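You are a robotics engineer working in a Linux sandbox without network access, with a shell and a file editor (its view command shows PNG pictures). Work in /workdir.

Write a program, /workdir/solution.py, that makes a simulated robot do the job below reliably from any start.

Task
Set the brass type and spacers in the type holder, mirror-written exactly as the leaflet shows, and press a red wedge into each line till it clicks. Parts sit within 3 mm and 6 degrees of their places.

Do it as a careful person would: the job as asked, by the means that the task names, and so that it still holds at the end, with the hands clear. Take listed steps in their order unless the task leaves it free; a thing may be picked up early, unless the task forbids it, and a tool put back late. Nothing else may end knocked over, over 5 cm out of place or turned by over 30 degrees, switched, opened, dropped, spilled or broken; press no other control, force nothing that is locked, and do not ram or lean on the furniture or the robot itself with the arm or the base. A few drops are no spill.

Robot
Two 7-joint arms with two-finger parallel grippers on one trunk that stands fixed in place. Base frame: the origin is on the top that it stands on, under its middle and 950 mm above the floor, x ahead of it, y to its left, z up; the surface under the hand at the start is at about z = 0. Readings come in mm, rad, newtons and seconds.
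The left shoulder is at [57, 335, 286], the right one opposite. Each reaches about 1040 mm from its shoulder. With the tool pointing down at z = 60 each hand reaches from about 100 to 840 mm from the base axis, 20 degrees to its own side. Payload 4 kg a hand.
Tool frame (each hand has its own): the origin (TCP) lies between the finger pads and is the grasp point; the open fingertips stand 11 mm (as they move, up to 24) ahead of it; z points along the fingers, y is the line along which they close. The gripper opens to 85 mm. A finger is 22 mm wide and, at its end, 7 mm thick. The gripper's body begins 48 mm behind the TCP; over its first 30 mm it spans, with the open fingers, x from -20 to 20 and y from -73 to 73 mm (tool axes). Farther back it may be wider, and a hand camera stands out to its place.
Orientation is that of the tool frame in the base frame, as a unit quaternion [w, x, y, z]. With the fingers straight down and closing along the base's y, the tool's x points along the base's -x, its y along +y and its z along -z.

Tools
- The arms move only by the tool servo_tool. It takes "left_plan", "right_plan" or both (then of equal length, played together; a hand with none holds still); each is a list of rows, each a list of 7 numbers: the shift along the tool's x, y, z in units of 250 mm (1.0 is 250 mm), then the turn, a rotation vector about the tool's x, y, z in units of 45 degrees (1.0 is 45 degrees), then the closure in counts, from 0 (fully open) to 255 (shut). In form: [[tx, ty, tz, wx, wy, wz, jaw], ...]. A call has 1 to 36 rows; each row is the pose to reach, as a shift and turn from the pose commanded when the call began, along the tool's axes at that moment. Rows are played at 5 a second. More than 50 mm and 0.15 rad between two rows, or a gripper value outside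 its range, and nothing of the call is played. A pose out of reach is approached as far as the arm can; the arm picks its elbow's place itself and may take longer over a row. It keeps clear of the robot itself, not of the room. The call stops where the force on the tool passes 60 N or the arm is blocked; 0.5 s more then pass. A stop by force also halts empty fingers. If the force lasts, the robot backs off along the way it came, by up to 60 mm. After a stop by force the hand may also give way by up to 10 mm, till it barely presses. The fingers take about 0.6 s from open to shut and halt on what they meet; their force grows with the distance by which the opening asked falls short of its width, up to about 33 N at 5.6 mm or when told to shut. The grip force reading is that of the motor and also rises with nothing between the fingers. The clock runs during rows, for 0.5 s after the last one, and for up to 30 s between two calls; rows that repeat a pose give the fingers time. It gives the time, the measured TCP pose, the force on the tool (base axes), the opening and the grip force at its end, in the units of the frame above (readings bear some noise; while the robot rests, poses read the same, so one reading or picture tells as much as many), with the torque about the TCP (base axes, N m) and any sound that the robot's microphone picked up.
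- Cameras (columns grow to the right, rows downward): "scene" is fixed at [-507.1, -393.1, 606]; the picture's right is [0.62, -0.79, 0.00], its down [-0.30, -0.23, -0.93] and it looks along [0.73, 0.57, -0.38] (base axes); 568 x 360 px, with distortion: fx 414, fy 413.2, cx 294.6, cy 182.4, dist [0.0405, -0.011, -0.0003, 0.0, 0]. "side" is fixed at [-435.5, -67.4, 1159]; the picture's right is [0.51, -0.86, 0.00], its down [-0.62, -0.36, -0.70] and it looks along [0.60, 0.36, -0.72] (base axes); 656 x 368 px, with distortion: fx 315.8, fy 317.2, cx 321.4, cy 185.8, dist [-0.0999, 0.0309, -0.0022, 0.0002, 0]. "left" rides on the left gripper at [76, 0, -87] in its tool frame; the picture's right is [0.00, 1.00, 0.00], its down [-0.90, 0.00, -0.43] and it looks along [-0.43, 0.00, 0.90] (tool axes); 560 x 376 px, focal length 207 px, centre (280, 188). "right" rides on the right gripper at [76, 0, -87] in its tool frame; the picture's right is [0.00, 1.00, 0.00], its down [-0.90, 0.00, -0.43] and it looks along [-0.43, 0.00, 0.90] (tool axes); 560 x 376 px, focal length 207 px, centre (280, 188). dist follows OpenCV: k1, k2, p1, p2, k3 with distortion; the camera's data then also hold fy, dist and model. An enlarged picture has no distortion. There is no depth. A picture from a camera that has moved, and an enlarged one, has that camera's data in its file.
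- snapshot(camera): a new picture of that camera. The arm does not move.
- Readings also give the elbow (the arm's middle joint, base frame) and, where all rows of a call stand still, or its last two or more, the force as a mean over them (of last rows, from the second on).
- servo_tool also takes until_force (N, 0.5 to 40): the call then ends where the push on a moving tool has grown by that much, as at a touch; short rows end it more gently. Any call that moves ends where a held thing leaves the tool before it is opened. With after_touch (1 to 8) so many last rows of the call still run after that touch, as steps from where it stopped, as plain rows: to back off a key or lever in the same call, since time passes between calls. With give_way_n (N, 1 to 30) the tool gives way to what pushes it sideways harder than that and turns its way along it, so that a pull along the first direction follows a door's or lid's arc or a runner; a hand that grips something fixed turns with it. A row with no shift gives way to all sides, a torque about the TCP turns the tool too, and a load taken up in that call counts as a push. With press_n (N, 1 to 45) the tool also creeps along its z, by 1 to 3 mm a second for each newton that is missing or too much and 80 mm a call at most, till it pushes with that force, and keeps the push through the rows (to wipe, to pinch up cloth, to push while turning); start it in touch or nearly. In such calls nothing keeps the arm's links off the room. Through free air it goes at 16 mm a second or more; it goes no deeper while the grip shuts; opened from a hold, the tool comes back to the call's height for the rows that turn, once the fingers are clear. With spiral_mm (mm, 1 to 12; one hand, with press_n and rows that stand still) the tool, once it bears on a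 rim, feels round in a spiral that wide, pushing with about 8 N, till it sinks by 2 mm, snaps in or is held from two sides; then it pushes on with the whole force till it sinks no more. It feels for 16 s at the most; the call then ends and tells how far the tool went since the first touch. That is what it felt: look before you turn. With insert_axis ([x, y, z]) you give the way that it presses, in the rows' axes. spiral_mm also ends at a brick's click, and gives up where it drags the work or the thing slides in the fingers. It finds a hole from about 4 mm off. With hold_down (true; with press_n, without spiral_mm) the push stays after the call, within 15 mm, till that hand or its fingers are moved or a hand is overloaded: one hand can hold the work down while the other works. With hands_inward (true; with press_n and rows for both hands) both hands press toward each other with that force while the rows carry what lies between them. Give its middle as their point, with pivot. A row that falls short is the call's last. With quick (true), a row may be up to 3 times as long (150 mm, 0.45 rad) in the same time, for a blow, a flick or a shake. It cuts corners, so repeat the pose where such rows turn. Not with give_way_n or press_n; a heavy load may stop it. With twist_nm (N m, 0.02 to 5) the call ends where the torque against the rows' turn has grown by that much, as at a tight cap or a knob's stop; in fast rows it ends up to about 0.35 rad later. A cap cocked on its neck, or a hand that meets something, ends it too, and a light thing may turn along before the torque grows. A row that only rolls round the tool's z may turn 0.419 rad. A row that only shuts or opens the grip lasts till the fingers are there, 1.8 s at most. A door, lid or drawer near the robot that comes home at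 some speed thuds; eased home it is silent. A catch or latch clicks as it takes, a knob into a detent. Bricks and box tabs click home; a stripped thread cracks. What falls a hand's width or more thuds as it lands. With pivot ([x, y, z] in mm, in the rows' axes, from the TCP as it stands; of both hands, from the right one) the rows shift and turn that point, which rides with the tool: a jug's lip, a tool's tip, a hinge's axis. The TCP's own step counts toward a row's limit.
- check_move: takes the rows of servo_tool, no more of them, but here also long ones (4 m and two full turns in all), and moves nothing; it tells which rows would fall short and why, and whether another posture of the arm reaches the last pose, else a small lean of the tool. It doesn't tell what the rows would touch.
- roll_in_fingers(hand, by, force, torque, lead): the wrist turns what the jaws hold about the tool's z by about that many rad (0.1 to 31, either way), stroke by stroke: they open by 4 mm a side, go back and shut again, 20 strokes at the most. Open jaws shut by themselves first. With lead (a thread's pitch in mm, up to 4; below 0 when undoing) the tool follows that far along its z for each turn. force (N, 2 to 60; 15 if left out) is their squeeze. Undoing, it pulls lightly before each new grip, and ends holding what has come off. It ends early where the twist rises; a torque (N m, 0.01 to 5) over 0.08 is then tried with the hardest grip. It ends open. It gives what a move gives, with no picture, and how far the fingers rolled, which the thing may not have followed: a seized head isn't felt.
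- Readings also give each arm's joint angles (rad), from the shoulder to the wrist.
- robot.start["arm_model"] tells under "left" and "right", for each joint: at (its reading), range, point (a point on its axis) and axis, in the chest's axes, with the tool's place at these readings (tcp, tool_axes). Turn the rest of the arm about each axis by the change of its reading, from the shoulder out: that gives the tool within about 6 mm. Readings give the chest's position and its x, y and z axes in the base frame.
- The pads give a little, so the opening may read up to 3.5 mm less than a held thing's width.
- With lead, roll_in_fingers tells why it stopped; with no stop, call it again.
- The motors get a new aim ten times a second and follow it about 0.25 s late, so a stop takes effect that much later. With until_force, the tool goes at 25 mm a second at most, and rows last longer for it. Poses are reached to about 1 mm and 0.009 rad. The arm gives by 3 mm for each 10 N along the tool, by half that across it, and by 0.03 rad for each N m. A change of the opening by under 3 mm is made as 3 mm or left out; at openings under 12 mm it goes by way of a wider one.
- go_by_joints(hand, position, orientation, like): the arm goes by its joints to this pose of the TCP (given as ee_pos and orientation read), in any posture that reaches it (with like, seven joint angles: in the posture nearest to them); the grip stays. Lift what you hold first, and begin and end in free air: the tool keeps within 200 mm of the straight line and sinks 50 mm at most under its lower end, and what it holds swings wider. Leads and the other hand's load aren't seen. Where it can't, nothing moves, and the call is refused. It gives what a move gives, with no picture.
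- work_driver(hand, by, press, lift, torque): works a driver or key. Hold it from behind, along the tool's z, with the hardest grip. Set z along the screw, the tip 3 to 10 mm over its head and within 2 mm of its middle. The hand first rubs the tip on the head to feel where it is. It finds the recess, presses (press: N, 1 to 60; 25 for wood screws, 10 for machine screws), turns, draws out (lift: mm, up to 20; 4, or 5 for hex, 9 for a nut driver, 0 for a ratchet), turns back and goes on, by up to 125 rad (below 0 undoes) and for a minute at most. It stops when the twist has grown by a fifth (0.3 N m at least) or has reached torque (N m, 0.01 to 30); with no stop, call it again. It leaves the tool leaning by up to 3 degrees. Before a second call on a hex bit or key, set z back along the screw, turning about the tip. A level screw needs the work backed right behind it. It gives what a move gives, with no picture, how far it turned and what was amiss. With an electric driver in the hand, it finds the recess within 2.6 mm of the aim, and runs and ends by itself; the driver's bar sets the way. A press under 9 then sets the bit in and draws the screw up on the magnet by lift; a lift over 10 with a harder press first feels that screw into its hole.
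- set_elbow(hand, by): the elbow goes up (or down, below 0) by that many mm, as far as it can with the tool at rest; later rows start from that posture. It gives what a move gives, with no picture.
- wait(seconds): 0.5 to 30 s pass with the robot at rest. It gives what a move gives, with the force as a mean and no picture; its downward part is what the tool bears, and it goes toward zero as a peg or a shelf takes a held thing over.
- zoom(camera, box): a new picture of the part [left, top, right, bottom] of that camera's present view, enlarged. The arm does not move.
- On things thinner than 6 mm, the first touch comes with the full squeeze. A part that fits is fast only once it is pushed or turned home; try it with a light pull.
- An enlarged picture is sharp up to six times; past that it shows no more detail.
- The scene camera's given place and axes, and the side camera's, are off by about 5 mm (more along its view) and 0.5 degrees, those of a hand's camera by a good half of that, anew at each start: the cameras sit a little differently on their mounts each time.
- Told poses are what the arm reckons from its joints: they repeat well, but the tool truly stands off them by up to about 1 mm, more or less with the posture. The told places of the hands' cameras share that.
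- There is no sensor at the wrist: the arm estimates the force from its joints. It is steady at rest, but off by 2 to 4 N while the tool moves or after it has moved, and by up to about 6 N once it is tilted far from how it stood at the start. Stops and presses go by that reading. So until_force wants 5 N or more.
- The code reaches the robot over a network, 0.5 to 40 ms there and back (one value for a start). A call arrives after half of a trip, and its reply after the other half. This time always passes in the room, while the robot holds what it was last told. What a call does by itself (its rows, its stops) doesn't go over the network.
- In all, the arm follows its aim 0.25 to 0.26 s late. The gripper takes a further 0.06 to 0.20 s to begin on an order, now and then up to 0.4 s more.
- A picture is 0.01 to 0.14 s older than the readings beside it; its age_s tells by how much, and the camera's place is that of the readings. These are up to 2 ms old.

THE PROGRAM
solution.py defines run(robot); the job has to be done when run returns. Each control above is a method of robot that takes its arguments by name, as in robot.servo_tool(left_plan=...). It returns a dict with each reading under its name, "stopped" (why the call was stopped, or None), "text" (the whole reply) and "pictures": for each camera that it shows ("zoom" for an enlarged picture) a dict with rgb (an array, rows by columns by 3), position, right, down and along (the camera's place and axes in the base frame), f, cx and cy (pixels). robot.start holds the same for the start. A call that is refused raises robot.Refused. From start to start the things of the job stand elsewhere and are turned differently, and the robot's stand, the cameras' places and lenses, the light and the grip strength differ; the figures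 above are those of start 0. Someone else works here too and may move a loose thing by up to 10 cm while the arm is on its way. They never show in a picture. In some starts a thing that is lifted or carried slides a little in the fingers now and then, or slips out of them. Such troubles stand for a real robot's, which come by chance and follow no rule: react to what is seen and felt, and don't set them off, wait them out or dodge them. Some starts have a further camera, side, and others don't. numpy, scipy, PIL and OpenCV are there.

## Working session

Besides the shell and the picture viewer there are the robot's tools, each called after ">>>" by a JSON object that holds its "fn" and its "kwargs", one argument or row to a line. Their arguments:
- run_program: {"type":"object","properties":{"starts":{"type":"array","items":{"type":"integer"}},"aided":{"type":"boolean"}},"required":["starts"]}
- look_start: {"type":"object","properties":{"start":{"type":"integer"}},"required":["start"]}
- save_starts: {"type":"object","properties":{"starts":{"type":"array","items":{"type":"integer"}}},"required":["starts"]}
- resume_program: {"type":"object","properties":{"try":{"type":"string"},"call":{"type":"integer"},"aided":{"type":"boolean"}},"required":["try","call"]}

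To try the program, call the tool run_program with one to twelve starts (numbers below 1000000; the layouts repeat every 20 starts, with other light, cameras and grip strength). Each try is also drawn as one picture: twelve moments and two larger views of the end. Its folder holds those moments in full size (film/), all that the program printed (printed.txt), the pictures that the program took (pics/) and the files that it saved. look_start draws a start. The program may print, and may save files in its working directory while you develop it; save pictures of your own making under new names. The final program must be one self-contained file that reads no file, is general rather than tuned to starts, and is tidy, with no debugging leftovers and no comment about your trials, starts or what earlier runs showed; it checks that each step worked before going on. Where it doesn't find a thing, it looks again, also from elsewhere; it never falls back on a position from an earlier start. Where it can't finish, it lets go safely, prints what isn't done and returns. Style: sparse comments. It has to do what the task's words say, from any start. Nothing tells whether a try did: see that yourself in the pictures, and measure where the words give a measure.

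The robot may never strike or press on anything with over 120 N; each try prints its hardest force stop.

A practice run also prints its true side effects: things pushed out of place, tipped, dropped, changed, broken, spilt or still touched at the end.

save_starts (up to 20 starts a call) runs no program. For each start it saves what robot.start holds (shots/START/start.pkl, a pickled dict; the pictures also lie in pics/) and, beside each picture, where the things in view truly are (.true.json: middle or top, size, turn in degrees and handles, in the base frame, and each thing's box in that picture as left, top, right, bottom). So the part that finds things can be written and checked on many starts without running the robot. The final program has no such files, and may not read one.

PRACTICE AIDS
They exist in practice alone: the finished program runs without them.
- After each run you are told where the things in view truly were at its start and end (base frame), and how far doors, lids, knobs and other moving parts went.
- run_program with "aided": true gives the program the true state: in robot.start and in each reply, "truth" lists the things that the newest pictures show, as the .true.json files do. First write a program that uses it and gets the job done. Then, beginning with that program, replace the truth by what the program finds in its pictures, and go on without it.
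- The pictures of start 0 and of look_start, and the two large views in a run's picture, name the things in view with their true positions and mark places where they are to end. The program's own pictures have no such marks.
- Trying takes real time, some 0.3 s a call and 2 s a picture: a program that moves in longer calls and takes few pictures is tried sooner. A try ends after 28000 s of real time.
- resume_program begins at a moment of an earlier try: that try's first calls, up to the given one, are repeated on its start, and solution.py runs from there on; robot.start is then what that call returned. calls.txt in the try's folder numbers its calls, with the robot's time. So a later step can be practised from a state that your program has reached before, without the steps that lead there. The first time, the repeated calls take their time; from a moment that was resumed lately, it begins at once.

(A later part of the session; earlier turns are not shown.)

```bash
cd /workdir; cat dev/p4.py; cat dev/p0.py; cat dev/e10s.py
```

```text
# ---------------------------------------------------------------- planning

FLIP = np.diag([1.0, -1.0, -1.0])


class Grip:
    """A hand pose in a piece's frame; the fingers close along the y of the axes and come from their z."""

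    def __init__(self, shape, axes, corner, depth, tilt, cost=0.0, spare=8.0):
        half, lean = np.abs(axes.T) @ shape.half, FLIP @ about(EY, tilt)
        lowest = [corner, 0, half[2] - depth]
        hand = Pose(lowest - 11 * lean[:, 0] * (1 if tilt <= 0 else -1), lean)
        face = hand.inv()(grid(*[np.linspace(-0.95, 0.95, 20)] * 2).reshape(-1, 3)[:, [0, 2, 1]] * half)
        pad = (np.abs(face[:, 0]) < 11) & (face[:, 2] < 0)
        self.area = 4 * half[0] * half[2] * pad.mean()
        off_middle = abs(hand(face[pad])[:, 0].mean()) if pad.any() else 0
        self.hand, self.width = Pose(R=axes) * hand, np.ptp(shape.corners @ axes[:, 1])
        self.gap, self.tilt, self.on_faces = self.width + spare, tilt, np.abs(axes[:, 1]).max() > 0.99
        self.cost = cost + 400 / (min(self.area, 170) + 1) + 0.03 * depth + 0.3 * off_middle + 0.12 * abs(tilt) + 8 - spare


def setting_grips(shape):
    """Grips that leave the side toward the line's last piece free."""
    for tilt in (0, -8, -15, 10, -22, -29):
        for depth in (9.5, 8, 6.5):
            edge = min(11, shape.half[0] - 1.2 - (depth + 1) * np.tan(np.radians(max(0, -tilt))))
            for spare in (8, 5):
                yield Grip(shape, np.eye(3), edge - (tilt > 0) * 22 * np.cos(np.radians(tilt)), depth, tilt, spare=spare)


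def free_grips(shape, axes, tilts):
    x, _, z = np.abs(axes.T) @ shape.half
    for tilt in tilts:
        if abs(tilt) < 25:
            corners = np.arange(x - 4, 24, 4)
        elif abs(tilt) < 30:
            corners = x - np.arange(0, 9, 2)
        else:
            # After a quarter turn the pad's other corner is the low one, and has to clear the table too.
            corners = 22 * np.cos(np.radians(tilt)) - x + np.array([1.6, 3, 5, 8])
        for corner, depth, spare in product(corners, np.arange(2 * z - 1.6, 3, -2.4), (9, 5)):
            grip = Grip(shape, axes, corner if tilt <= 0 else -corner, depth, tilt, 6 * abs(axes[2, 1]), spare)
            if grip.area > 30:
                yield grip


def axes_for(up):
    return [Q for Q in QUARTER_TURNS if Q[:, 2] @ up > 0.9]


def turning_grips(shape, up):
    """Grips that can bring a lying piece a quarter turn nearer to standing, each with the new up."""
    for axes in axes_for(up):
        for side, tilts in ((1, (-35, -40)), (-1, (50, 55))):
            new_up = side * axes[:, 0]
            if new_up[2] > 0.9 or up[2] < -0.9 and abs(new_up[0]) > 0.9:
                yield from ((grip, new_up) for grip in free_grips(shape, axes, tilts))


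def edge_grips(piece):
    """Level grips across a slanting piece, the deeper the better."""
    for edge in [*piece.pose.R.T, *-piece.pose.R.T]:
        if abs(edge[2]) < 0.9:
            for grip in free_grips(piece.shape, piece.pose.R.T @ about(EZ, bearing(edge)), (0,)):
                grip.cost += 3 * (piece.pose(grip.hand.p)[2] - piece.bottom)
                yield grip


def distances(hand, gap, points, load=()):
    boxes = [*hand_boxes(gap), *load]
    centres, halves = np.array([pose.p for pose, _ in boxes]), np.array([half for _, half in boxes])
    margin = np.where(centres[:, 2] < -24, 3.0, 0.0)
    local = hand.inv()(points)
    local = local[(np.abs(local[:, :2]) < [125, 100]).all(1)]
    lowest = (hand(centres)[:, 2] - halves @ np.abs(hand.R[2]) - 2 * margin).min()
    return ((np.abs(local[:, None] - centres) - halves).max(2) - margin).min(1), lowest


def lowest_point(hand, gap):
    return distances(hand, gap, np.zeros((0, 3)))[1]


class Scene:
    """What is known to stand on the table, and the moves that it leaves room for."""

    STAGES = (125, 15), (125, -30), (125, 55), (95, -5), (150, -5), (95, 40), (150, 35), (160, -40), (90, -45)

    def __init__(self, arm):
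        self.arm, self.holder, self.anchor, self.loose, self.failed = arm, None, None, [], []
        self.clutter, self.tall = np.zeros((2, 0, 3))

    def note_clutter(self, points, ways, covered):
        """Keeps the edge points of the tray, the stamps and whatever else is no known piece."""
        keep = outside(points, [p.box for p in self.loose if p.clear or p.sure], 2.5) & (points[:, 2] > 9)
        keep &= outside(points, [self.holder.box], [10, 5, 70]) & covered(points)
        low, raised = points[keep & (points[:, 2] < 17)], keep & (points[:, 2] > 17)
        high = points[raised][corners_in(points[raised], ways[raised]) > 3]
        high = high[outside(high, [p.box for p in self.loose if p.clear or p.sure], 10)]
        high = high[cKDTree(high).query_ball_point(high, 16, return_length=True) > 25]
        tall, clutter = high[high[:, 2] > 42] + 12 * EZ, np.vstack([low * [1, 1, 0] + 12 * EZ, high])
        self.tall, self.clutter = (np.unique(np.round(np.vstack([old[~covered(old)], new]) / 2) * 2, axis=0)
                                   for old, new in ((self.tall, tall), (self.clutter, clutter)))

    def forget_clutter(self, piece):
        """Drops the points that turn out to be a piece's own."""
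        self.clutter = self.clutter[outside(self.clutter, [piece.box], np.where(self.clutter[:, 2:] > 13, 8, 1.5))]
        self.tall = self.tall[outside(self.tall - 12 * EZ, [piece.box], 8)]

    def solids(self, without=None):
        things = [self.holder, *(p for p in self.loose if p is not without)]
        return np.vstack([self.tall] + [thing.pose(thing.shape.skin) for thing in things])

    def on_holder(self, piece):
        return piece.bottom > 12 and not outside(piece.pose.p[None], [self.holder.box], [3, 3, 50])[0]

    def neighbours(self, piece):
        distance = {other: np.linalg.norm(other.pose.p - piece.pose.p) for other in self.loose if other is not piece}
        return sorted((other for other in distance if distance[other] < 50), key=distance.get)

    def among_tall_things(self, hand):
        """By how much the wrist or the camera leaves the open space over the holder and the tray."""
        x, y, z = (hand([[0, 0, -130], [0, 0, -380], [60, 0, -130]]) - [*self.anchor, 0]).T
        low = np.minimum(z, 300)
        beyond = np.max([np.abs(x) - 175 - 0.1 * low, y - 65 - 0.2 * low, -y - 400 - 0.3 * low], 0)
        return max(0.0, np.minimum(beyond, 330 - z).max())

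    def risk(self, pose, grip, solids, floor=0.0):
        """The cost of having the open hand round a piece at this pose."""
        hand = pose * grip.hand
        strain = max(self.arm.strain(hand), self.arm.strain(hand.moved(45 * EZ)))
        if strain == np.inf:
            return np.inf
        gaps, lowest = distances(hand, grip.gap, solids)
        room = gaps.min(initial=9)
        if room < 0.3 or lowest < floor + 1.2:
            return np.inf
        repeats = sum(np.interp(np.linalg.norm(hand.p - other.p), [2, 5, 25], [100, 50, 0]) for other in self.failed
                      if abs(hand.R[:, 1] @ other.R[:, 1]) > 0.9 and lowest < lowest_point(other, grip.gap) + 1)
        brushes = np.clip(2.5 - distances(hand, grip.gap, self.clutter)[0], 0, 2.5).sum()
        return strain + 3 * max(0, 3 - room) + max(0, floor + 4 - lowest) + 12 * self.among_tall_things(hand) + repeats + brushes

    def slot(self, shape, line):
        return self.holder.pose * self.holder.shape.slot(shape, line)

    def seated(self, piece, line):
        """Whether the piece stands the right way round in the line's next place."""
        off = self.slot(piece.shape, line).inv() * piece.pose
        x, y, z = off.p
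        return (min(angle_of(off.R @ twin) for twin in piece.shape.twins) < 6 and -5 < x < 3 and abs(y) < 1.5
                and -2 < z < (8.5 if piece.name == "wedge" else 1.8))

    def usable(self, shape, line):
        """The grips that the arm can take at the slot; if possible away from the tall things, and not steep."""
        slot = self.slot(shape, line)
        ranks = {grip: (self.among_tall_things(slot * grip.hand) > 0, max(15, abs(grip.tilt)))
                 for grip in setting_grips(shape) if self.arm.reaches(slot * grip.hand, 3)}
        return [grip for grip, rank in ranks.items() if rank == min(ranks.values())]

    def free_spots(self, solids):
        things = np.vstack([solids, self.clutter])[:, :2]
        room = [np.linalg.norm(things - spot, axis=1).min() for spot in self.anchor + self.STAGES]
        return [self.anchor + self.STAGES[k] for k in sorted(range(len(room)), key=lambda k: -min(room[k], 30))]

    def stages(self, shape, up, usable, solids):
        """Free places on the table for a piece with this side up, each with the cost of going on from there."""
        axes = axes_for(up)[0]
        onward = usable if up[2] > 0.9 else [grip for grip, _ in turning_grips(shape, up)]
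        nominal = Pose([0, 0, np.abs(up) @ shape.half + RELIEF * (up[2] < -0.9 and bool(shape.glyph))], axes.T)
        onward = sorted((g for g in onward if lowest_point(nominal * g.hand, g.gap) > 1.5), key=lambda g: g.cost)[:2]
        found = []
        for k, spot in enumerate(self.free_spots(solids)[:3]):
            for yaw in range(0, 360, 15):
                pose = Pose([*spot, 0], about(EZ, yaw)) * nominal
                found.append((k + min((self.risk(pose, grip, solids) for grip in onward), default=np.inf), pose))
        found.sort(key=lambda f: f[0])
        # A piece that is put down awkwardly can be turned to the best of these places by one more move.
        return [(min(cost, found[0][0] + 40), pose) for cost, pose in found if found[0][0] < np.inf]

    def plan(self, piece, line, moves=0, aside=False):
        """The next move for a piece, after so many: its pose, a grip, and a place on the table or None for its slot."""
        shape, solids = piece.shape, self.solids(piece)
        usable = self.usable(shape, line)
        options = []
        for twin in shape.twins:
            pose = piece.pose * Pose(R=twin)
            up = np.round(pose.R.T @ squared(pose.R)[:, 2])
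            if up[2] < 1:
                options += [(25 + grip.cost + 50 * (up[2] < 0), pose, grip, tuple(new_up)) for grip, new_up in turning_grips(shape, up)]
            elif not aside:
                options += [(grip.cost, pose, grip, "slot") for grip in usable]
            if twin is shape.twins[0]:
                detour = 45 + 15 * (up[2] < 1) + 50 * (up[2] < 0) + 15 * min(moves, 5)
                options += [(detour + grip.cost, pose, grip, tuple(up)) for axes in axes_for(up)
                            for grip in free_grips(shape, axes, (0, -15, 15, -28, 28))]
                options += [(detour + 60 + grip.cost, pose, grip, "as it is") for grip in edge_grips(piece) if piece.lean > 8]
        as_it_is = [(0, Pose([*spot, piece.pose.p[2] - piece.bottom], piece.pose.R)) for spot in self.free_spots(solids)[:2]]
        goals, best = {"slot": [(0, None)], "as it is": as_it_is}, (np.inf, None, None, None)
        for cost, pose, grip, way in sorted(options, key=lambda option: option[0]):
            if cost >= best[0]:
                break
            cost += self.risk(pose, grip, solids, max(0.0, piece.bottom))
            if cost >= best[0]:
                continue
            if way not in goals:
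                goals[way] = self.stages(shape, np.array(way), usable, solids)
            for onward, goal in goals[way]:
                if cost + onward >= best[0] or goal and lowest_point(goal * grip.hand, grip.gap) < 1.2:
                    break
                total = cost + onward + (self.risk(goal, grip, solids) if goal else 0)
                if total < best[0]:
                    best = total, pose, grip, goal
        log('plan', piece.name, best[0], best[2] and (sp(best[2].hand), round(best[2].area), float(best[2].gap), best[2].on_faces), best[3] and sp(best[3]))
        return best[1:] if best[2] else None
"""Sets two lines of brass type in the type holder and locks each with a red wedge."""
from collections import Counter
from contextlib import suppress
from itertools import product

import cv2
import numpy as np
from scipy.spatial import ConvexHull, cKDTree
from scipy.spatial.transform import Rotation

# The leaflet's lines, from the holder's plain end toward its red strip.
LINES = (("U", "R", "B", "A", "N", "I", "S", "M", "O", "wedge"),
         ("wide", "T", "O", "M", "O", "thin", "2", "wide", "wedge"))
SPARES = ("E", "L")
STOCK = Counter(LINES[0] + LINES[1] + SPARES)

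# Width in mm, and the mirrored outline in tenths of a mm with the black on its left.
LETTERS = {
    "U": (16.25, "-67,77 -67,-27 -63,-44 -53,-61 -35,-72 -12,-78 12,-78 35,-72 53,-61 63,-44 67,-27 67,77 36,77 "
                 "35,-26 28,-41 20,-49 8,-53 -8,-53 -20,-49 -28,-41 -35,-26 -36,77"),
    "R": (17.2, "-16,77 -35,73 -49,65 -57,55 -63,41 -63,21 -58,8 -46,-5 -29,-13 -70,-77 -35,-77 0,-18 39,-18 39,-77 "
                "71,-77 71,77 / 39,52 39,7 -10,7 -23,12 -30,23 -30,38 -22,48 -10,52"),
    "B": (16.6, "-11,77 -30,74 -47,67 -57,53 -59,35 -55,19 -41,4 -60,-8 -67,-24 -68,-43 -61,-58 -45,-71 -20,-77 "
                "68,-77 68,77 / 36,-9 36,-52 -10,-52 -26,-50 -35,-38 -36,-23 -29,-14 -17,-9 / "
                "36,53 36,15 -6,15 -20,20 -26,30 -27,42 -19,50 -7,53"),
    "A": (17.8, "-19,77 -75,-77 -44,-77 -30,-38 30,-38 44,-77 75,-77 19,77 / 0,53 21,-12 -21,-12"),
    "N": (15.05, "-66,77 -66,-77 -29,-77 37,36 37,-77 66,-77 66,77 29,77 -37,-36 -37,77"),
    "I": (8.8, "-16,77 -16,-77 16,-77 16,77"),
    "S": (15.5, "-16,79 -41,74 -55,62 -63,41 -32,36 -23,50 -13,55 7,56 21,51 29,41 26,27 16,20 -34,9 -50,2 -59,-6 "
                "-66,-19 -68,-30 -66,-44 -60,-58 -46,-71 -19,-79 19,-79 46,-70 61,-55 66,-37 37,-32 31,-45 21,-52 "
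                "7,-55 -11,-55 -25,-52 -35,-42 -34,-26 -21,-16 27,-5 47,5 56,16 59,28 59,44 55,57 42,71 18,79"),
    "M": (19.2, "-78,77 -78,-77 -50,-77 -50,44 -11,-77 11,-77 50,44 50,-77 78,-77 78,77 36,77 0,-34 -36,77"),
    "O": (18.45, "-15,79 -39,72 -60,56 -73,35 -78,10 -78,-10 -73,-35 -60,-56 -39,-72 -15,-79 15,-79 39,-72 60,-56 "
                 "73,-35 78,-10 78,10 73,35 60,56 39,72 15,79 / 10,53 25,48 36,37 43,22 46,0 43,-22 36,-37 25,-48 "
                 "10,-53 -10,-53 -25,-48 -36,-37 -43,-22 -46,0 -43,22 -36,37 -25,48 -10,53"),
    "T": (14.2, "-65,77 -65,52 -16,52 -16,-77 16,-77 16,52 65,52 65,77"),
    "2": (13.0, "-9,79 -32,73 -44,63 -50,49 -52,36 -50,19 -37,-1 7,-38 16,-53 -54,-53 -54,-78 53,-78 53,-56 45,-41 "
                "27,-20 -9,11 -17,22 -20,34 -18,46 -9,53 5,54 16,47 22,33 52,34 45,57 34,70 16,77"),
    "E": (13.6, "-58,77 -58,52 31,52 31,13 -51,13 -51,-11 31,-11 31,-52 -62,-52 -62,-77 62,-77 62,77"),
    "L": (12.5, "26,77 26,-52 -58,-52 -58,-77 58,-77 58,77"),
}
BODY, RELIEF, TRAY_FLOOR = 21.0, 1.9, 9.0

EX, EY, EZ = np.eye(3)
QUARTER_TURNS = np.round(Rotation.create_group("O").as_matrix())


def unit(v):
    v = np.asarray(v, float)
    return v / (np.linalg.norm(v, axis=-1, keepdims=True) + 1e-12)
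< truncated lines 266-364 >
...AAwH1AAAAAAADAYsAAAAAAAAAoQAAAAAAAwH1AAAAAAACAYsAAAAAAAAAoQAAAAAAAwH1AAAAAAABAYsAAAAAAAAAoQAAAAAAAwH1AAAAAAACAYcAAAAAAAAAoQAAAAAAAwH1AAAAAAABAYcAAAAAAAAAoQAAAAAAAwH1AAAAAAAAAYcAAAAAAAAAoQAAAAAAAwH1AAAAAAADAYMAAAAAAAAAoQAAAAAAAwH1AAAAAAACAYMAAAAAAAAAoQAAAAAAAwH1AAAAAAABAYMAAAAAAAAAoQAAAAAAAwH1AAAAAAAAAYMAAAAAAAAAoQAAAAAAAwH1AAAAAAACAXsAAAAAAAAAoQAAAAAAAwH1AAAAAAAAAXsAAAAAAAAAoQAAAAAAAwH1AAAAAAAAAXcAAAAAAAAAoQAAAAAAAwH1AAAAAAACAXMAAAAAAAAAoQAAAAAAAwH1AAAAAAAAAXMAAAAAAAAAoQAAAAAAAwH1AAAAAAACAW8AAAAAAAAAoQAAAAAAAwH1AAAAAAAAAW8AAAAAAAAAoQAAAAAAAwH1AAAAAAACAWsAAAAAAAAAoQAAAAAAAwH1AAAAAAAAAWsAAAAAAAAAoQAAAAAAAwH1AAAAAAACAWcAAAAAAAAAoQAAAAAAAwH1AAAAAAAAAWcAAAAAAAAAoQAAAAAAAwH1AAAAAAACAWMAAAAAAAAAoQAAAAAAAwH1AAAAAAAAAWMAAAAAAAAAoQAAAAAAAwH1AAAAAAAAAVMAAAAAAAAAoQAAAAAAAwH1AAAAAAACAU8AAAAAAAAAoQAAAAAAAwH1AAAAAAAAAU8AAAAAAAAAoQAAAAAAAwH1AAAAAAAAAUsAAAAAAAAAoQAAAAAAAwH1AAAAAAAAAUcAAAAAAAAAoQAAAAAAAwH1AAAAAAACAUMAAAAAAAAAoQAAAAAAAwH1AAAAAAAAARMAAAAAAAAAoQAAAAAAAwH1AAAAAAAAAQ8AAAAAAAAAoQAAAAAAAwH1AAAAAAAAAQMAAAAAAAAAoQAAAAAAAwH1AAAAAAAAAPMAAAAAAAAAoQAAAAAAAwH1AAAAAAAAAOsAAAAAAAAAoQAAAAAAAwH1AAAAAAAAAOMAAAAAAAAAoQAAAAAAAwH1AAAAAAAAAAAAAAAAAAAAoQAAAAAAAwH1AAAAAAAAAIEAAAAAAAAAoQAAAAAAAwH1AAAAAAAAAREAAAAAAAAAoQAAAAAAAwH1AAAAAAAAARUAAAAAAAAAoQAAAAAAAwH1AAAAAAAAARkAAAAAAAAAoQAAAAAAA4H1AAAAAAAAAYsAAAAAAAAAoQAAAAAAA4H1AAAAAAADAYcAAAAAAAAAoQAAAAAAA4H1AAAAAAACAYcAAAAAAAAAoQAAAAAAA4H1AAAAAAAAAYcAAAAAAAAAoQAAAAAAA4H1AAAAAAADAYMAAAAAAAAAoQAAAAAAA4H1AAAAAAACAYMAAAAAAAAAoQAAAAAAA4H1AAAAAAABAYMAAAAAAAAAoQAAAAAAA4H1AAAAAAAAAYMAAAAAAAAAoQAAAAAAA4H1AAAAAAAAAX8AAAAAAAAAoQAAAAAAA4H1AAAAAAACAXsAAAAAAAAAoQAAAAAAA4H1AAAAAAAAAXsAAAAAAAAAoQAAAAAAA4H1AAAAAAACAXcAAAAAAAAAoQAAAAAAA4H1AAAAAAAAAXcAAAAAAAAAoQAAAAAAA4H1AAAAAAAAAWcAAAAAAAAAoQAAAAAAA4H1AAAAAAAAAWMAAAAAAAAAoQAAAAAAA4H1AAAAAAACAV8AAAAAAAAAoQAAAAAAA4H1AAAAAAAAAV8AAAAAAAAAoQAAAAAAA4H1AAAAAAACAVsAAAAAAAAAoQAAAAAAA4H1AAAAAAAAAVsAAAAAAAAAoQAAAAAAA4H1AAAAAAAAAVMAAAAAAAAAoQAAAAAAA4H1AAAAAAAAARMAAAAAAAAAoQAAAAAAA4H1AAAAAAAAAQ8AAAAAAAAAoQAAAAAAA4H1AAAAAAAAAAAAAAAAAAAAoQAAAAAAA4H1AAAAAAAAAREAAAAAAAAAoQAAAAAAA4H1AAAAAAAAARUAAAAAAAAAoQAAAAAAA4H1AAAAAAAAARkAAAAAAAAAoQAAAAAAAAH5AAAAAAADAYcAAAAAAAAAoQAAAAAAAAH5AAAAAAACAYcAAAAAAAAAoQAAAAAAAAH5AAAAAAACAYMAAAAAAAAAoQAAAAAAAAH5AAAAAAABAYMAAAAAAAAAoQAAAAAAAAH5AAAAAAAAAYMAAAAAAAAAoQAAAAAAAAH5AAAAAAACAXcAAAAAAAAAoQAAAAAAAAH5AAAAAAAAAXcAAAAAAAAAoQAAAAAAAAH5AAAAAAACAXMAAAAAAAAAoQAAAAAA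AAH5AAAAAAAAAXMAAAAAAAAAoQAAAAAAAAH5AAAAAAACAW8AAAAAAAAAoQAAAAAAAAH5AAAAAAAAAW8AAAAAAAAAoQAAAAAAAAH5AAAAAAACAWsAAAAAAAAAoQAAAAAAAAH5AAAAAAAAAWsAAAAAAAAAoQAAAAAAAAH5AAAAAAACAWcAAAAAAAAAoQAAAAAAAAH5AAAAAAAAAWcAAAAAAAAAoQAAAAAAAAH5AAAAAAACAWMAAAAAAAAAoQAAAAAAAAH5AAAAAAAAAWMAAAAAAAAAoQAAAAAAAAH5AAAAAAACAV8AAAAAAAAAoQAAAAAAAAH5AAAAAAAAAV8AAAAAAAAAoQAAAAAAAAH5AAAAAAACAVsAAAAAAAAAoQAAAAAAAAH5AAAAAAAAAVsAAAAAAAAAoQAAAAAAAAH5AAAAAAACAVcAAAAAAAAAoQAAAAAAAAH5AAAAAAAAAVcAAAAAAAAAoQAAAAAAAAH5AAAAAAACAVMAAAAAAAAAoQAAAAAAAAH5AAAAAAAAAVMAAAAAAAAAoQAAAAAAAAH5AAAAAAACAU8AAAAAAAAAoQAAAAAAAAH5AAAAAAAAAU8AAAAAAAAAoQAAAAAAAAH5AAAAAAACAUsAAAAAAAAAoQAAAAAAAAH5AAAAAAAAAUsAAAAAAAAAoQAAAAAAAAH5AAAAAAACAUcAAAAAAAAAoQAAAAAAAAH5AAAAAAAAAUcAAAAAAAAAoQAAAAAAAAH5AAAAAAACAUMAAAAAAAAAoQAAAAAAAAH5AAAAAAAAAUMAAAAAAAAAoQAAAAAAAAH5AAAAAAAAAT8AAAAAAAAAoQAAAAAAAAH5AAAAAAAAATsAAAAAAAAAoQAAAAAAAAH5AAAAAAAAATcAAAAAAAAAoQAAAAAAAAH5AAAAAAAAATMAAAAAAAAAoQAAAAAAAAH5AAAAAAAAAS8AAAAAAAAAoQAAAAAAAAH5AAAAAAAAASMAAAAAAAAAoQAAAAAAAAH5AAAAAAAAAR8AAAAAAAAAoQAAAAAAAAH5AAAAAAAAARsAAAAAAAAAoQAAAAAAAAH5AAAAAAAAARcAAAAAAAAAoQAAAAAAAAH5AAAAAAAAARMAAAAAAAAAoQAAAAAAAAH5AAAAAAAAAQ8AAAAAAAAAoQAAAAAAAAH5AAAAAAAAAQsAAAAAAAAAoQAAAAAAAAH5AAAAAAAAAAAAAAAAAAAAoQAAAAAAAAH5AAAAAAAAAOkAAAAAAAAAoQAAAAAAAAH5AAAAAAAAAREAAAAAAAAAoQAAAAAAAAH5AAAAAAAAARUAAAAAAAAAoQAAAAAAAAH5AAAAAAAAARkAAAAAAAAAoQAAAAAAAIH5AAAAAAACAU8AAAAAAAAAoQAAAAAAAIH5AAAAAAAAAU8AAAAAAAAAoQAAAAAAAIH5AAAAAAACAUsAAAAAAAAAoQAAAAAAAIH5AAAAAAAAAUsAAAAAAAAAoQAAAAAAAIH5AAAAAAACAUcAAAAAAAAAoQAAAAAAAIH5AAAAAAAAAUcAAAAAAAAAoQAAAAAAAIH5AAAAAAACAUMAAAAAAAAAoQAAAAAAAIH5AAAAAAAAAUMAAAAAAAAAoQAAAAAAAIH5AAAAAAAAAT8AAAAAAAAAoQAAAAAAAIH5AAAAAAAAATsAAAAAAAAAoQAAAAAAAIH5AAAAAAAAARcAAAAAAAAAoQAAAAAAAIH5AAAAAAAAAQsAAAAAAAAAoQAAAAAAAIH5AAAAAAAAAQcAAAAAAAAAoQAAAAAAAIH5AAAAAAAAAQMAAAAAAAAAoQAAAAAAAIH5AAAAAAAAAPsAAAAAAAAAoQAAAAAAAIH5AAAAAAAAAPMAAAAAAAAAoQAAAAAAAIH5AAAAAAAAAOsAAAAAAAAAoQAAAAAAAIH5AAAAAAAAAOMAAAAAAAAAoQAAAAAAAIH5AAAAAAAAAAAAAAAAAAAAoQAAAAAAAIH5AAAAAAAAANkAAAAAAAAAoQAAAAAAAIH5AAAAAAAAAOEAAAAAAAAAoQAAAAAAAIH5AAAAAAAAAOkAAAAAAAAAoQAAAAAAAIH5AAAAAAAAAREAAAAAAAAAoQAAAAAAAIH5AAAAAAAAARUAAAAAAAAAoQAAAAAAAIH5AAAAAAAAARkAAAAAAAAAoQAAAAAAAQH5AAAAAAAAAUcAAAAAAAAAoQAAAAAAAQH5AAAAAAACAUMAAAAAAAAAoQAAAAAAAQH5AAAAAAAAAT8AAAAAAAAAoQAAAAAAAQH5AAAAAAAAATsAAAAAAAAAoQAAAAAAAQH5AAAAAAAAATcAAAAAAAAAoQAAAAAAAQH5AAAAAAAAATMAAAAAAAAAoQAAAAAAAQH5AAAAAAAAAS8AAAAAAAAAoQAAAAAAAQH5AAAAAAAAASsAAAAAAAAAoQAAAAAA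AQH5AAAAAAAAAScAAAAAAAAAoQAAAAAAAQH5AAAAAAAAASMAAAAAAAAAoQAAAAAAAQH5AAAAAAAAAR8AAAAAAAAAoQAAAAAAAQH5AAAAAAAAARsAAAAAAAAAoQAAAAAAAQH5AAAAAAAAARcAAAAAAAAAoQAAAAAAAQH5AAAAAAAAARMAAAAAAAAAoQAAAAAAAQH5AAAAAAAAAQ8AAAAAAAAAoQAAAAAAAQH5AAAAAAAAAQsAAAAAAAAAoQAAAAAAAQH5AAAAAAAAAQcAAAAAAAAAoQAAAAAAAQH5AAAAAAAAAQMAAAAAAAAAoQAAAAAAAQH5AAAAAAAAAPsAAAAAAAAAoQAAAAAAAQH5AAAAAAAAAPMAAAAAAAAAoQAAAAAAAQH5AAAAAAAAAOMAAAAAAAAAoQAAAAAAAQH5AAAAAAAAANsAAAAAAAAAoQAAAAAAAQH5AAAAAAAAANMAAAAAAAAAoQAAAAAAAQH5AAAAAAAAAMsAAAAAAAAAoQAAAAAAAQH5AAAAAAAAAMMAAAAAAAAAoQAAAAAAAQH5AAAAAAAAAJMAAAAAAAAAoQAAAAAAAQH5AAAAAAAAAIMAAAAAAAAAoQAAAAAAAQH5AAAAAAAAAGMAAAAAAAAAoQAAAAAAAQH5AAAAAAAAAEMAAAAAAAAAoQAAAAAAAQH5AAAAAAAAAAMAAAAAAAAAoQAAAAAAAQH5AAAAAAAAAAAAAAAAAAAAoQAAAAAAAQH5AAAAAAAAAAEAAAAAAAAAoQAAAAAAAQH5AAAAAAAAAEEAAAAAAAAAoQAAAAAAAQH5AAAAAAAAAGEAAAAAAAAAoQAAAAAAAQH5AAAAAAAAAIEAAAAAAAAAoQAAAAAAAQH5AAAAAAAAAJEAAAAAAAAAoQAAAAAAAQH5AAAAAAAAAKEAAAAAAAAAoQAAAAAAAQH5AAAAAAAAALEAAAAAAAAAoQAAAAAAAQH5AAAAAAAAAMEAAAAAAAAAoQAAAAAAAQH5AAAAAAAAAREAAAAAAAAAoQAAAAAAAQH5AAAAAAAAARUAAAAAAAAAoQAAAAAAAQH5AAAAAAAAARkAAAAAAAAAoQAAAAAAAYH5AAAAAAACAUMAAAAAAAAAoQAAAAAAAYH5AAAAAAAAAUMAAAAAAAAAoQAAAAAAAYH5AAAAAAAAAQsAAAAAAAAAoQAAAAAAAYH5AAAAAAAAAQcAAAAAAAAAoQAAAAAAAYH5AAAAAAAAAQMAAAAAAAAAoQAAAAAAAYH5AAAAAAAAAPsAAAAAAAAAoQAAAAAAAYH5AAAAAAAAAPMAAAAAAAAAoQAAAAAAAYH5AAAAAAAAANsAAAAAAAAAoQAAAAAAAYH5AAAAAAAAANMAAAAAAAAAoQAAAAAAAYH5AAAAAAAAAKMAAAAAAAAAoQAAAAAAAYH5AAAAAAAAAJMAAAAAAAAAoQAAAAAAAYH5AAAAAAAAAIMAAAAAAAAAoQAAAAAAAYH5AAAAAAAAAGMAAAAAAAAAoQAAAAAAAYH5AAAAAAAAAEMAAAAAAAAAoQAAAAAAAYH5AAAAAAAAAAMAAAAAAAAAoQAAAAAAAYH5AAAAAAAAAAIAAAAAAAAAoQAAAAAAAYH5AAAAAAAAAMEAAAAAAAAAoQAAAAAAAYH5AAAAAAAAAMkAAAAAAAAAoQAAAAAAAYH5AAAAAAAAANEAAAAAAAAAoQAAAAAAAYH5AAAAAAAAANkAAAAAAAAAoQAAAAAAAYH5AAAAAAAAAOEAAAAAAAAAoQAAAAAAAYH5AAAAAAAAAOkAAAAAAAAAoQAAAAAAAYH5AAAAAAAAAPEAAAAAAAAAoQAAAAAAAYH5AAAAAAAAAPkAAAAAAAAAoQAAAAAAAYH5AAAAAAAAAREAAAAAAAAAoQAAAAAAAYH5AAAAAAAAARUAAAAAAAAAoQAAAAAAAYH5AAAAAAAAARkAAAAAAAAAoQAAAAAAAgH5AAAAAAACAUcAAAAAAAAAoQAAAAAAAgH5AAAAAAAAAUcAAAAAAAAAoQAAAAAAAgH5AAAAAAACAUMAAAAAAAAAoQAAAAAAAgH5AAAAAAAAAUMAAAAAAAAAoQAAAAAAAgH5AAAAAAAAAT8AAAAAAAAAoQAAAAAAAgH5AAAAAAAAATsAAAAAAAAAoQAAAAAAAgH5AAAAAAAAATMAAAAAAAAAoQAAAAAAAgH5AAAAAAAAAS8AAAAAAAAAoQAAAAAAAgH5AAAAAAAAASsAAAAAAAAAoQAAAAAAAgH5AAAAAAAAAOsAAAAAAAAAoQAAAAAAAgH5AAAAAAAAAOMAAAAAAAAAoQAAAAAAAgH5AAAAAAAAANsAAAAAAAAAoQAAAAAAAgH5AAAAAAAAANMAAAAAAAAAoQAAAAAAAgH5AAAAAAAAAMsAAAAAAAAAoQAAAAAA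AgH5AAAAAAAAAMMAAAAAAAAAoQAAAAAAAgH5AAAAAAAAALMAAAAAAAAAoQAAAAAAAgH5AAAAAAAAAKMAAAAAAAAAoQAAAAAAAgH5AAAAAAAAAJMAAAAAAAAAoQAAAAAAAgH5AAAAAAAAAIMAAAAAAAAAoQAAAAAAAgH5AAAAAAAAAGMAAAAAAAAAoQAAAAAAAgH5AAAAAAAAAEMAAAAAAAAAoQAAAAAAAgH5AAAAAAAAAAMAAAAAAAAAoQAAAAAAAgH5AAAAAAAAAAIAAAAAAAAAoQAAAAAAAgH5AAAAAAAAAAEAAAAAAAAAoQAAAAAAAgH5AAAAAAAAAEEAAAAAAAAAoQAAAAAAAgH5AAAAAAAAAGEAAAAAAAAAoQAAAAAAAgH5AAAAAAAAAIEAAAAAAAAAoQAAAAAAAgH5AAAAAAAAAJEAAAAAAAAAoQAAAAAAAgH5AAAAAAAAAKEAAAAAAAAAoQAAAAAAAgH5AAAAAAAAALEAAAAAAAAAoQAAAAAAAgH5AAAAAAAAAMEAAAAAAAAAoQAAAAAAAgH5AAAAAAAAAMkAAAAAAAAAoQAAAAAAAgH5AAAAAAAAANEAAAAAAAAAoQAAAAAAAgH5AAAAAAAAANkAAAAAAAAAoQAAAAAAAgH5AAAAAAAAAOEAAAAAAAAAoQAAAAAAAgH5AAAAAAAAAOkAAAAAAAAAoQAAAAAAAgH5AAAAAAAAAPEAAAAAAAAAoQAAAAAAAgH5AAAAAAAAAPkAAAAAAAAAoQAAAAAAAgH5AAAAAAAAAQEAAAAAAAAAoQAAAAAAAgH5AAAAAAAAAQUAAAAAAAAAoQAAAAAAAgH5AAAAAAAAAQkAAAAAAAAAoQAAAAAAAgH5AAAAAAAAAQ0AAAAAAAAAoQAAAAAAAgH5AAAAAAAAAREAAAAAAAAAoQAAAAAAAgH5AAAAAAAAARUAAAAAAAAAoQAAAAAAAgH5AAAAAAAAARkAAAAAAAAAoQAAAAAAAoH5AAAAAAAAAQcAAAAAAAAAoQAAAAAAAoH5AAAAAAAAAOMAAAAAAAAAoQAAAAAAAoH5AAAAAAAAANsAAAAAAAAAoQAAAAAAAoH5AAAAAAAAANMAAAAAAAAAoQAAAAAAAoH5AAAAAAAAAMEAAAAAAAAAoQAAAAAAAoH5AAAAAAAAAMkAAAAAAAAAoQAAAAAAAoH5AAAAAAAAANEAAAAAAAAAoQAAAAAAAoH5AAAAAAAAANkAAAAAAAAAoQAAAAAAAoH5AAAAAAAAAOEAAAAAAAAAoQAAAAAAAoH5AAAAAAAAAQEAAAAAAAAAoQAAAAAAAoH5AAAAAAAAAQUAAAAAAAAAoQAAAAAAAoH5AAAAAAAAAQkAAAAAAAAAoQAAAAAAAoH5AAAAAAAAAQ0AAAAAAAAAoQAAAAAAAoH5AAAAAAAAAREAAAAAAAAAoQAAAAAAAwH5AAAAAAAAAOMAAAAAAAAAoQAAAAAAAwH5AAAAAAAAANsAAAAAAAAAoQAAAAAAAwH5AAAAAAAAANMAAAAAAAAAoQAAAAAAAwH5AAAAAAAAAMsAAAAAAAAAoQAAAAAAAwH5AAAAAAAAAMMAAAAAAAAAoQAAAAAAAwH5AAAAAAAAALMAAAAAAAAAoQAAAAAAAwH5AAAAAAAAAKMAAAAAAAAAoQAAAAAAAwH5AAAAAAAAAJMAAAAAAAAAoQAAAAAAAwH5AAAAAAAAAIMAAAAAAAAAoQAAAAAAAwH5AAAAAAAAAGMAAAAAAAAAoQAAAAAAAwH5AAAAAAAAAMEAAAAAAAAAoQAAAAAAAwH5AAAAAAAAAMkAAAAAAAAAoQAAAAAAAAH9AAAAAAAAAOEAAAAAAAAAoQJVgEQAAAAAAAJR0lGKMBHRhbGyUaAVoCEsAhZRoCoeUUpQoSwFLtUsDhpRoEolC+BAAAAAAAAAAgGhAAAAAAAAAS8AAAAAAAABPQAAAAAAAgGhAAAAAAAAASsAAAAAAAABPQAAAAAAAgGhAAAAAAAAAScAAAAAAAABPQAAAAAAAgGhAAAAAAAAASMAAAAAAAABPQAAAAAAAgGhAAAAAAAAARkAAAAAAAABNQAAAAAAAgGhAAAAAAAAARkAAAAAAAABOQAAAAAAAgGhAAAAAAAAAR0AAAAAAAABOQAAAAAAAgGhAAAAAAAAAR0AAAAAAAABPQAAAAAAAgGhAAAAAAAAASEAAAAAAAABOQAAAAAAAgGhAAAAAAAAASEAAAAAAAABPQAAAAAAAwGhAAAAAAAAATMAAAAAAAABOQAAAAAAAwGhAAAAAAAAATMAAAAAAAABPQAAAAAAAwGhAAAAAAAAATMAAAAAAAABQQAAAAAAAwGhAAAAAAAAAS8AAAAAAAABPQAAAAAAAwGhAAAAAAAAAS8AAAAAAAABQQAA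AAAAAwGhAAAAAAAAAScAAAAAAAABQQAAAAAAAwGhAAAAAAAAASMAAAAAAAABPQAAAAAAAwGhAAAAAAAAAR8AAAAAAAABPQAAAAAAAwGhAAAAAAAAARsAAAAAAAABPQAAAAAAAwGhAAAAAAAAARkAAAAAAAABNQAAAAAAAwGhAAAAAAAAARkAAAAAAAABOQAAAAAAAwGhAAAAAAAAARkAAAAAAAABPQAAAAAAAwGhAAAAAAAAAR0AAAAAAAABPQAAAAAAAwGhAAAAAAAAASEAAAAAAAABPQAAAAAAAAGlAAAAAAAAATsAAAAAAAABOQAAAAAAAAGlAAAAAAAAATsAAAAAAAABPQAAAAAAAAGlAAAAAAAAATcAAAAAAAABOQAAAAAAAAGlAAAAAAAAATcAAAAAAAABPQAAAAAAAAGlAAAAAAAAATMAAAAAAAABOQAAAAAAAAGlAAAAAAAAATMAAAAAAAABPQAAAAAAAAGlAAAAAAAAASsAAAAAAAABOQAAAAAAAAGlAAAAAAAAASsAAAAAAAABPQAAAAAAAAGlAAAAAAAAASsAAAAAAAABQQAAAAAAAAGlAAAAAAAAASsAAAAAAAIBQQAAAAAAAAGlAAAAAAAAAScAAAAAAAABPQAAAAAAAAGlAAAAAAAAAScAAAAAAAABQQAAAAAAAAGlAAAAAAAAASMAAAAAAAABPQAAAAAAAAGlAAAAAAAAASMAAAAAAAABQQAAAAAAAAGlAAAAAAAAASMAAAAAAAIBQQAAAAAAAAGlAAAAAAAAARsAAAAAAAABPQAAAAAAAAGlAAAAAAAAARcAAAAAAAABOQAAAAAAAAGlAAAAAAAAARcAAAAAAAABPQAAAAAAAAGlAAAAAAAAAREAAAAAAAABNQAAAAAAAAGlAAAAAAAAAREAAAAAAAABOQAAAAAAAAGlAAAAAAAAARUAAAAAAAABNQAAAAAAAAGlAAAAAAAAARUAAAAAAAABOQAAAAAAAAGlAAAAAAAAARkAAAAAAAABNQAAAAAAAAGlAAAAAAAAARkAAAAAAAABOQAAAAAAAAGlAAAAAAAAASEAAAAAAAABPQAAAAAAAAGlAAAAAAAAASUAAAAAAAABQQAAAAAAAQGlAAAAAAAAATsAAAAAAAABOQAAAAAAAQGlAAAAAAAAATsAAAAAAAABPQAAAAAAAQGlAAAAAAAAASsAAAAAAAABOQAAAAAAAQGlAAAAAAAAASMAAAAAAAABPQAAAAAAAQGlAAAAAAAAASMAAAAAAAABQQAAAAAAAQGlAAAAAAAAARcAAAAAAAABPQAAAAAAAQGlAAAAAAAAARMAAAAAAAABPQAAAAAAAQGlAAAAAAAAAREAAAAAAAABOQAAAAAAAQGlAAAAAAAAASEAAAAAAAABPQAAAAAAAQGlAAAAAAAAASkAAAAAAAABQQAAAAAAAgGlAAAAAAAAATsAAAAAAAABOQAAAAAAAgGlAAAAAAAAATsAAAAAAAABPQAAAAAAAgGlAAAAAAAAATsAAAAAAAIBQQAAAAAAAgGlAAAAAAAAASsAAAAAAAABOQAAAAAAAgGlAAAAAAAAASsAAAAAAAABPQAAAAAAAgGlAAAAAAAAASsAAAAAAAABQQAAAAAAAgGlAAAAAAAAASMAAAAAAAABOQAAAAAAAgGlAAAAAAAAASMAAAAAAAABPQAAAAAAAgGlAAAAAAAAASMAAAAAAAABQQAAAAAAAgGlAAAAAAAAARMAAAAAAAABPQAAAAAAAgGlAAAAAAAAAREAAAAAAAABNQAAAAAAAgGlAAAAAAAAAREAAAAAAAABOQAAAAAAAgGlAAAAAAAAASEAAAAAAAABOQAAAAAAAgGlAAAAAAAAASEAAAAAAAABPQAAAAAAAgGlAAAAAAAAASkAAAAAAAIBQQAAAAAAAgGlAAAAAAAAATUAAAAAAAABQQAAAAAAAwGlAAAAAAAAAS8AAAAAAAABRQAAAAAAAwGlAAAAAAAAASsAAAAAAAABPQAAAAAAAwGlAAAAAAAAASsAAAAAAAABQQAAAAAAAwGlAAAAAAAAASsAAAAAAAIBQQAAAAAAAwGlAAAAAAAAAScAAAAAAAABPQAAAAAAAwGlAAAAAAAAAScAAAAAAAABQQAAAAAAAwGlAAAAAAAAASMAAAAAAAABQQAAAAAAAwGlAAAAAAAAAQ0AAAAAAAABOQAAAAAAAwGlAAAAAAAAAREAAAAAAAABOQAAAAAAAwGlAAAAAAAAASEAAAAAAAABPQAAAAAAAwGlAAAAAAAAASEAAAAAAAABQQAAAAAAAwGlAAAAAAAAATUAAAAAAAIBQQAAAAAAAAGpAAAAAAAAASsAAAAAAAABPQAAAAAAAAGpAAAAAAAAASsAAAAAAAABQQAA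AAAAAAGpAAAAAAAAASsAAAAAAAIBQQAAAAAAAAGpAAAAAAAAAScAAAAAAAABQQAAAAAAAAGpAAAAAAAAASMAAAAAAAABQQAAAAAAAAGpAAAAAAAAAQ0AAAAAAAABOQAAAAAAAAGpAAAAAAAAAQ0AAAAAAAABPQAAAAAAAAGpAAAAAAAAARkAAAAAAAABOQAAAAAAAAGpAAAAAAAAASEAAAAAAAABQQAAAAAAAAGpAAAAAAAAASUAAAAAAAABPQAAAAAAAAGpAAAAAAAAASUAAAAAAAABQQAAAAAAAAGpAAAAAAAAASUAAAAAAAIBQQAAAAAAAAGpAAAAAAAAASkAAAAAAAABQQAAAAAAAAGpAAAAAAAAATkAAAAAAAABQQAAAAAAAQGpAAAAAAAAAQ0AAAAAAAABNQAAAAAAAQGpAAAAAAAAAQ0AAAAAAAABOQAAAAAAAQGpAAAAAAAAARkAAAAAAAABOQAAAAAAAQGpAAAAAAAAARkAAAAAAAABPQAAAAAAAQGpAAAAAAAAATkAAAAAAAABQQAAAAAAAgGpAAAAAAAAASsAAAAAAAABOQAAAAAAAgGpAAAAAAAAASsAAAAAAAABPQAAAAAAAgGpAAAAAAAAAScAAAAAAAABOQAAAAAAAgGpAAAAAAAAAScAAAAAAAABPQAAAAAAAgGpAAAAAAAAASMAAAAAAAABOQAAAAAAAgGpAAAAAAAAASMAAAAAAAABPQAAAAAAAgGpAAAAAAAAAQ0AAAAAAAABNQAAAAAAAgGpAAAAAAAAAQ0AAAAAAAABOQAAAAAAAgGpAAAAAAAAAQ0AAAAAAAABQQAAAAAAAgGpAAAAAAAAAREAAAAAAAABPQAAAAAAAgGpAAAAAAAAARkAAAAAAAABOQAAAAAAAgGpAAAAAAAAARkAAAAAAAABPQAAAAAAAgGpAAAAAAAAARkAAAAAAAABQQAAAAAAAgGpAAAAAAAAAR0AAAAAAAIBQQAAAAAAAgGpAAAAAAAAASEAAAAAAAABOQAAAAAAAgGpAAAAAAAAASEAAAAAAAABPQAAAAAAAgGpAAAAAAAAASEAAAAAAAABQQAAAAAAAgGpAAAAAAAAASUAAAAAAAABPQAAAAAAAgGpAAAAAAAAASkAAAAAAAABOQAAAAAAAgGpAAAAAAAAASkAAAAAAAABPQAAAAAAAgGpAAAAAAAAASkAAAAAAAABQQAAAAAAAgGpAAAAAAAAASkAAAAAAAIBQQAAAAAAAgGpAAAAAAAAATkAAAAAAAABPQAAAAAAAgGpAAAAAAAAATkAAAAAAAABQQAAAAAAAwGpAAAAAAAAASsAAAAAAAABOQAAAAAAAwGpAAAAAAAAASsAAAAAAAABPQAAAAAAAwGpAAAAAAAAASMAAAAAAAABOQAAAAAAAwGpAAAAAAAAASMAAAAAAAABPQAAAAAAAwGpAAAAAAAAAREAAAAAAAABPQAAAAAAAwGpAAAAAAAAASkAAAAAAAABPQAAAAAAAwGpAAAAAAAAATkAAAAAAAABOQAAAAAAAwGpAAAAAAAAATkAAAAAAAABPQAAAAAAAAGtAAAAAAAAATcAAAAAAAABNQAAAAAAAAGtAAAAAAAAATMAAAAAAAABNQAAAAAAAAGtAAAAAAAAASsAAAAAAAABOQAAAAAAAAGtAAAAAAAAASsAAAAAAAABPQAAAAAAAAGtAAAAAAAAAScAAAAAAAABOQAAAAAAAAGtAAAAAAAAAScAAAAAAAABPQAAAAAAAAGtAAAAAAAAASMAAAAAAAABOQAAAAAAAAGtAAAAAAAAASMAAAAAAAABPQAAAAAAAAGtAAAAAAAAARsAAAAAAAABMQAAAAAAAAGtAAAAAAAAARsAAAAAAAABNQAAAAAAAAGtAAAAAAAAARcAAAAAAAABNQAAAAAAAAGtAAAAAAAAARcAAAAAAAABOQAAAAAAAAGtAAAAAAAAAREAAAAAAAABNQAAAAAAAAGtAAAAAAAAAREAAAAAAAABOQAAAAAAAAGtAAAAAAAAAREAAAAAAAABPQAAAAAAAAGtAAAAAAAAARUAAAAAAAABNQAAAAAAAAGtAAAAAAAAARkAAAAAAAABMQAAAAAAAAGtAAAAAAAAARkAAAAAAAABNQAAAAAAAAGtAAAAAAAAASkAAAAAAAABPQAAAAAAAAGtAAAAAAAAATEAAAAAAAABOQAAAAAAAAGtAAAAAAAAATUAAAAAAAABOQAAAAAAAAGtAAAAAAAAATUAAAAAAAABPQAAAAAAAAGtAAAAAAAAATkAAAAAAAABOQAAAAAAAAGtAAAAAAAAATkAAAAAAAABPQAAAAAAAQGtAAAAAAAAATMAAAAAAAABMQAAAAAAAQGtAAAAAAAAATMAAAAAAAABNQAA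AAAAAQGtAAAAAAAAASMAAAAAAAABMQAAAAAAAQGtAAAAAAAAAR8AAAAAAAABMQAAAAAAAQGtAAAAAAAAAR8AAAAAAAABNQAAAAAAAQGtAAAAAAAAARsAAAAAAAABNQAAAAAAAQGtAAAAAAAAARUAAAAAAAABOQAAAAAAAQGtAAAAAAAAARkAAAAAAAABNQAAAAAAAgGtAAAAAAAAATMAAAAAAAABNQAAAAAAAgGtAAAAAAAAAS8AAAAAAAABNQAAAAAAAgGtAAAAAAAAASsAAAAAAAABMQAAAAAAAgGtAAAAAAAAASsAAAAAAAABNQAAAAAAAgGtAAAAAAAAASsAAAAAAAABQQAAAAAAAgGtAAAAAAAAAScAAAAAAAABMQAAAAAAAgGtAAAAAAAAAScAAAAAAAABNQAAAAAAAgGtAAAAAAAAASMAAAAAAAABNQAAAAAAAgGtAAAAAAAAAR8AAAAAAAABNQAAAAAAAwGtAAAAAAAAASsAAAAAAAABPQJR0lGKMBGdpdmWUXZQoR7+5mZmZmZoAR7+5mZmZmZoAR7+5mZmZmZoAR7+5mZmZmZoARz+5mZmZmZoAZXUu'))
```

```bash
cd /workdir; head -70 runs/023_start67/log.txt | cut -c1-190
```

```text
[135 799] ===== I
[135 799] plan I 5.93 ('[-7.8   0.    1.25] [180.   0.   0.]', 72, 29.0, np.True_) None
[137 815] hover I sc 146 m 0.77 at [ 320.  -134.7   19.3] up [-0. -0.  1.] lean 0 low 8.6 yaw -132 shift [0.34 0.96 0.  ] -0.01
[140 830] closed 20.90 21.00 0.00 [ 0.04 -0.35 -0.01] [-0.4  0.9  1.3]
[143 864] hold 0.81 0.81 [ 0.51  0.28 -0.3 ] [-0.   0.3 -0. ] across 0.65 gap 20.90
[143 864] channel 0.79 0.68 [-1.14 -0.23  0.01] [-0.  0. -0.]
[151 906] TOPPLED I
[151 906] MISHAP File "solution.py", line 1883, in _ins
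[151 906] ===== I
[164 955] channel 0.74 0.70 [ 0.12 -0.08  0.06] [-0.  0.  0.]
[164 955]   still N 0.65 [0.43 0.11 0.  ] [-0. -0. -0.]
[180 1162]   examined wide sc 48 m 0.61 at [323.2  33.3  19.5] up [ 0. -0.  1.] lean 1 low 9.4 yaw 86 True
[188 1280]   examined wide sc 62 m 0.69 at [ 355.2 -169.6   19.2] up [ 0. -0.  1.] lean 1 low 9.0 yaw 86 True
[196 1372]   examined thin sc 37 m 0.63 at [267.3 -25.7  10.1] up [ 0. -0.  1.] lean 0 low 0.0 yaw 163 True
[241 1544] channel 0.76 0.69 [0.13 0.06 0.03] [-0.  0. -0.]
[241 1544]   still N 0.68 [0.36 0.25 0.  ] [-0.  -0.   0.1]
[241 1626]   found wedge sc 50 m 0.62 at [316.5 -92.3  15.8] up [-1. -0. -0.] lean 2 low 9.0 yaw -167
[241 1626]   found wedge sc 48 m 0.73 at [320.1  -6.8  20.3] up [0. 0. 1.] lean 1 low 9.6 yaw -93
[241 1626]   found wide sc 44 m 0.62 at [208.6 -68.1   6.7] up [0.  0.1 1. ] lean 4 low -4.0 yaw -1
[294 1989] channel 0.75 0.72 [-0.17  0.03  0.06] [-0.  0.  0.]
[294 1989]   still N 0.65 [0.37 0.1  0.  ] [-0. -0.  0.]
[294 2084]   found thin sc 26 m 0.52 at [ 208.6 -232.6   12.6] up [ 0.  -0.4  0.9] lean 24 low -0.8 yaw 88
[294 2084]   found thin sc 16 m 0.53 at [ 240.9 -232.4   21. ] up [-0.2  0.1  1. ] lean 12 low 9.4 yaw -90
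[294 2084]   found thin sc 20 m 0.51 at [257.7 378.   12. ] up [ 0.7 -0.4  0.7] lean 48 low -0.8 yaw 70
[310 2330]   examined thin sc 14 m 0.42 at [261.3 399.8   5.2] up [1. 0. 0.] lean 0 low 1.3 yaw 90 False
[363 2590] channel 0.77 0.71 [-0.18 -0.    0.02] [-0.  0. -0.]
[363 2590]   still N 0.67 [0.37 0.19 0.  ] [ 0.  -0.   0.1]
[363 2666]   found wedge sc 49 m 0.60 at [316.8 -92.1  15.6] up [-1.  -0.  -0.1] lean 4 low 8.3 yaw -167
[363 2666]   found wedge sc 44 m 0.69 at [320.2  -6.8  20.3] up [0. 0. 1.] lean 1 low 9.5 yaw -93
[363 2666]   found I sc 29 m 0.77 at [373.1 213.4  21.2] up [ 1. -0. -0.] lean 3 low 16.0 yaw 90
[363 2666]   found wide sc 43 m 0.61 at [208.8 -68.    6.9] up [0.  0.1 1. ] lean 4 low -3.9 yaw -1
[363 2666]   found A sc 19 m 0.44 at [211.3  31.3  10.2] up [-1.  -0.  -0.1] lean 4 low 0.4 yaw -90
[380 2901]   examined wide sc 21 m 0.44 at [208.2  31.2   9. ] up [-0.  0.  1.] lean 2 low -1.5 yaw 180 False
[388 2994] Traceback (most recent call last):
  File "solution.py", line 1889, in run
    job.set_lines(); print(job.faults()); job.withdraw()
    ~~~~~~~~~~~~~^^
  File "solution.py", line 1784, in set_lines
    self.advance(names[count], line, steps[line, count] - 1)
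    ~~~~~~~~~~~~^^^^^^^^^^^^^^^^^^^^^^^^^^^^^^^^^^^^^^^^^^^^
  File "solution.py", line 1740, in advance
    piece = seated[0] if seated else self.find(name)
                                     ~~~~~~~~~^^^^^^
  File "solution.py", line 1519, in find
    raise GiveUp(f"no {name} was found")
<run_path>.GiveUp: no I was found
```

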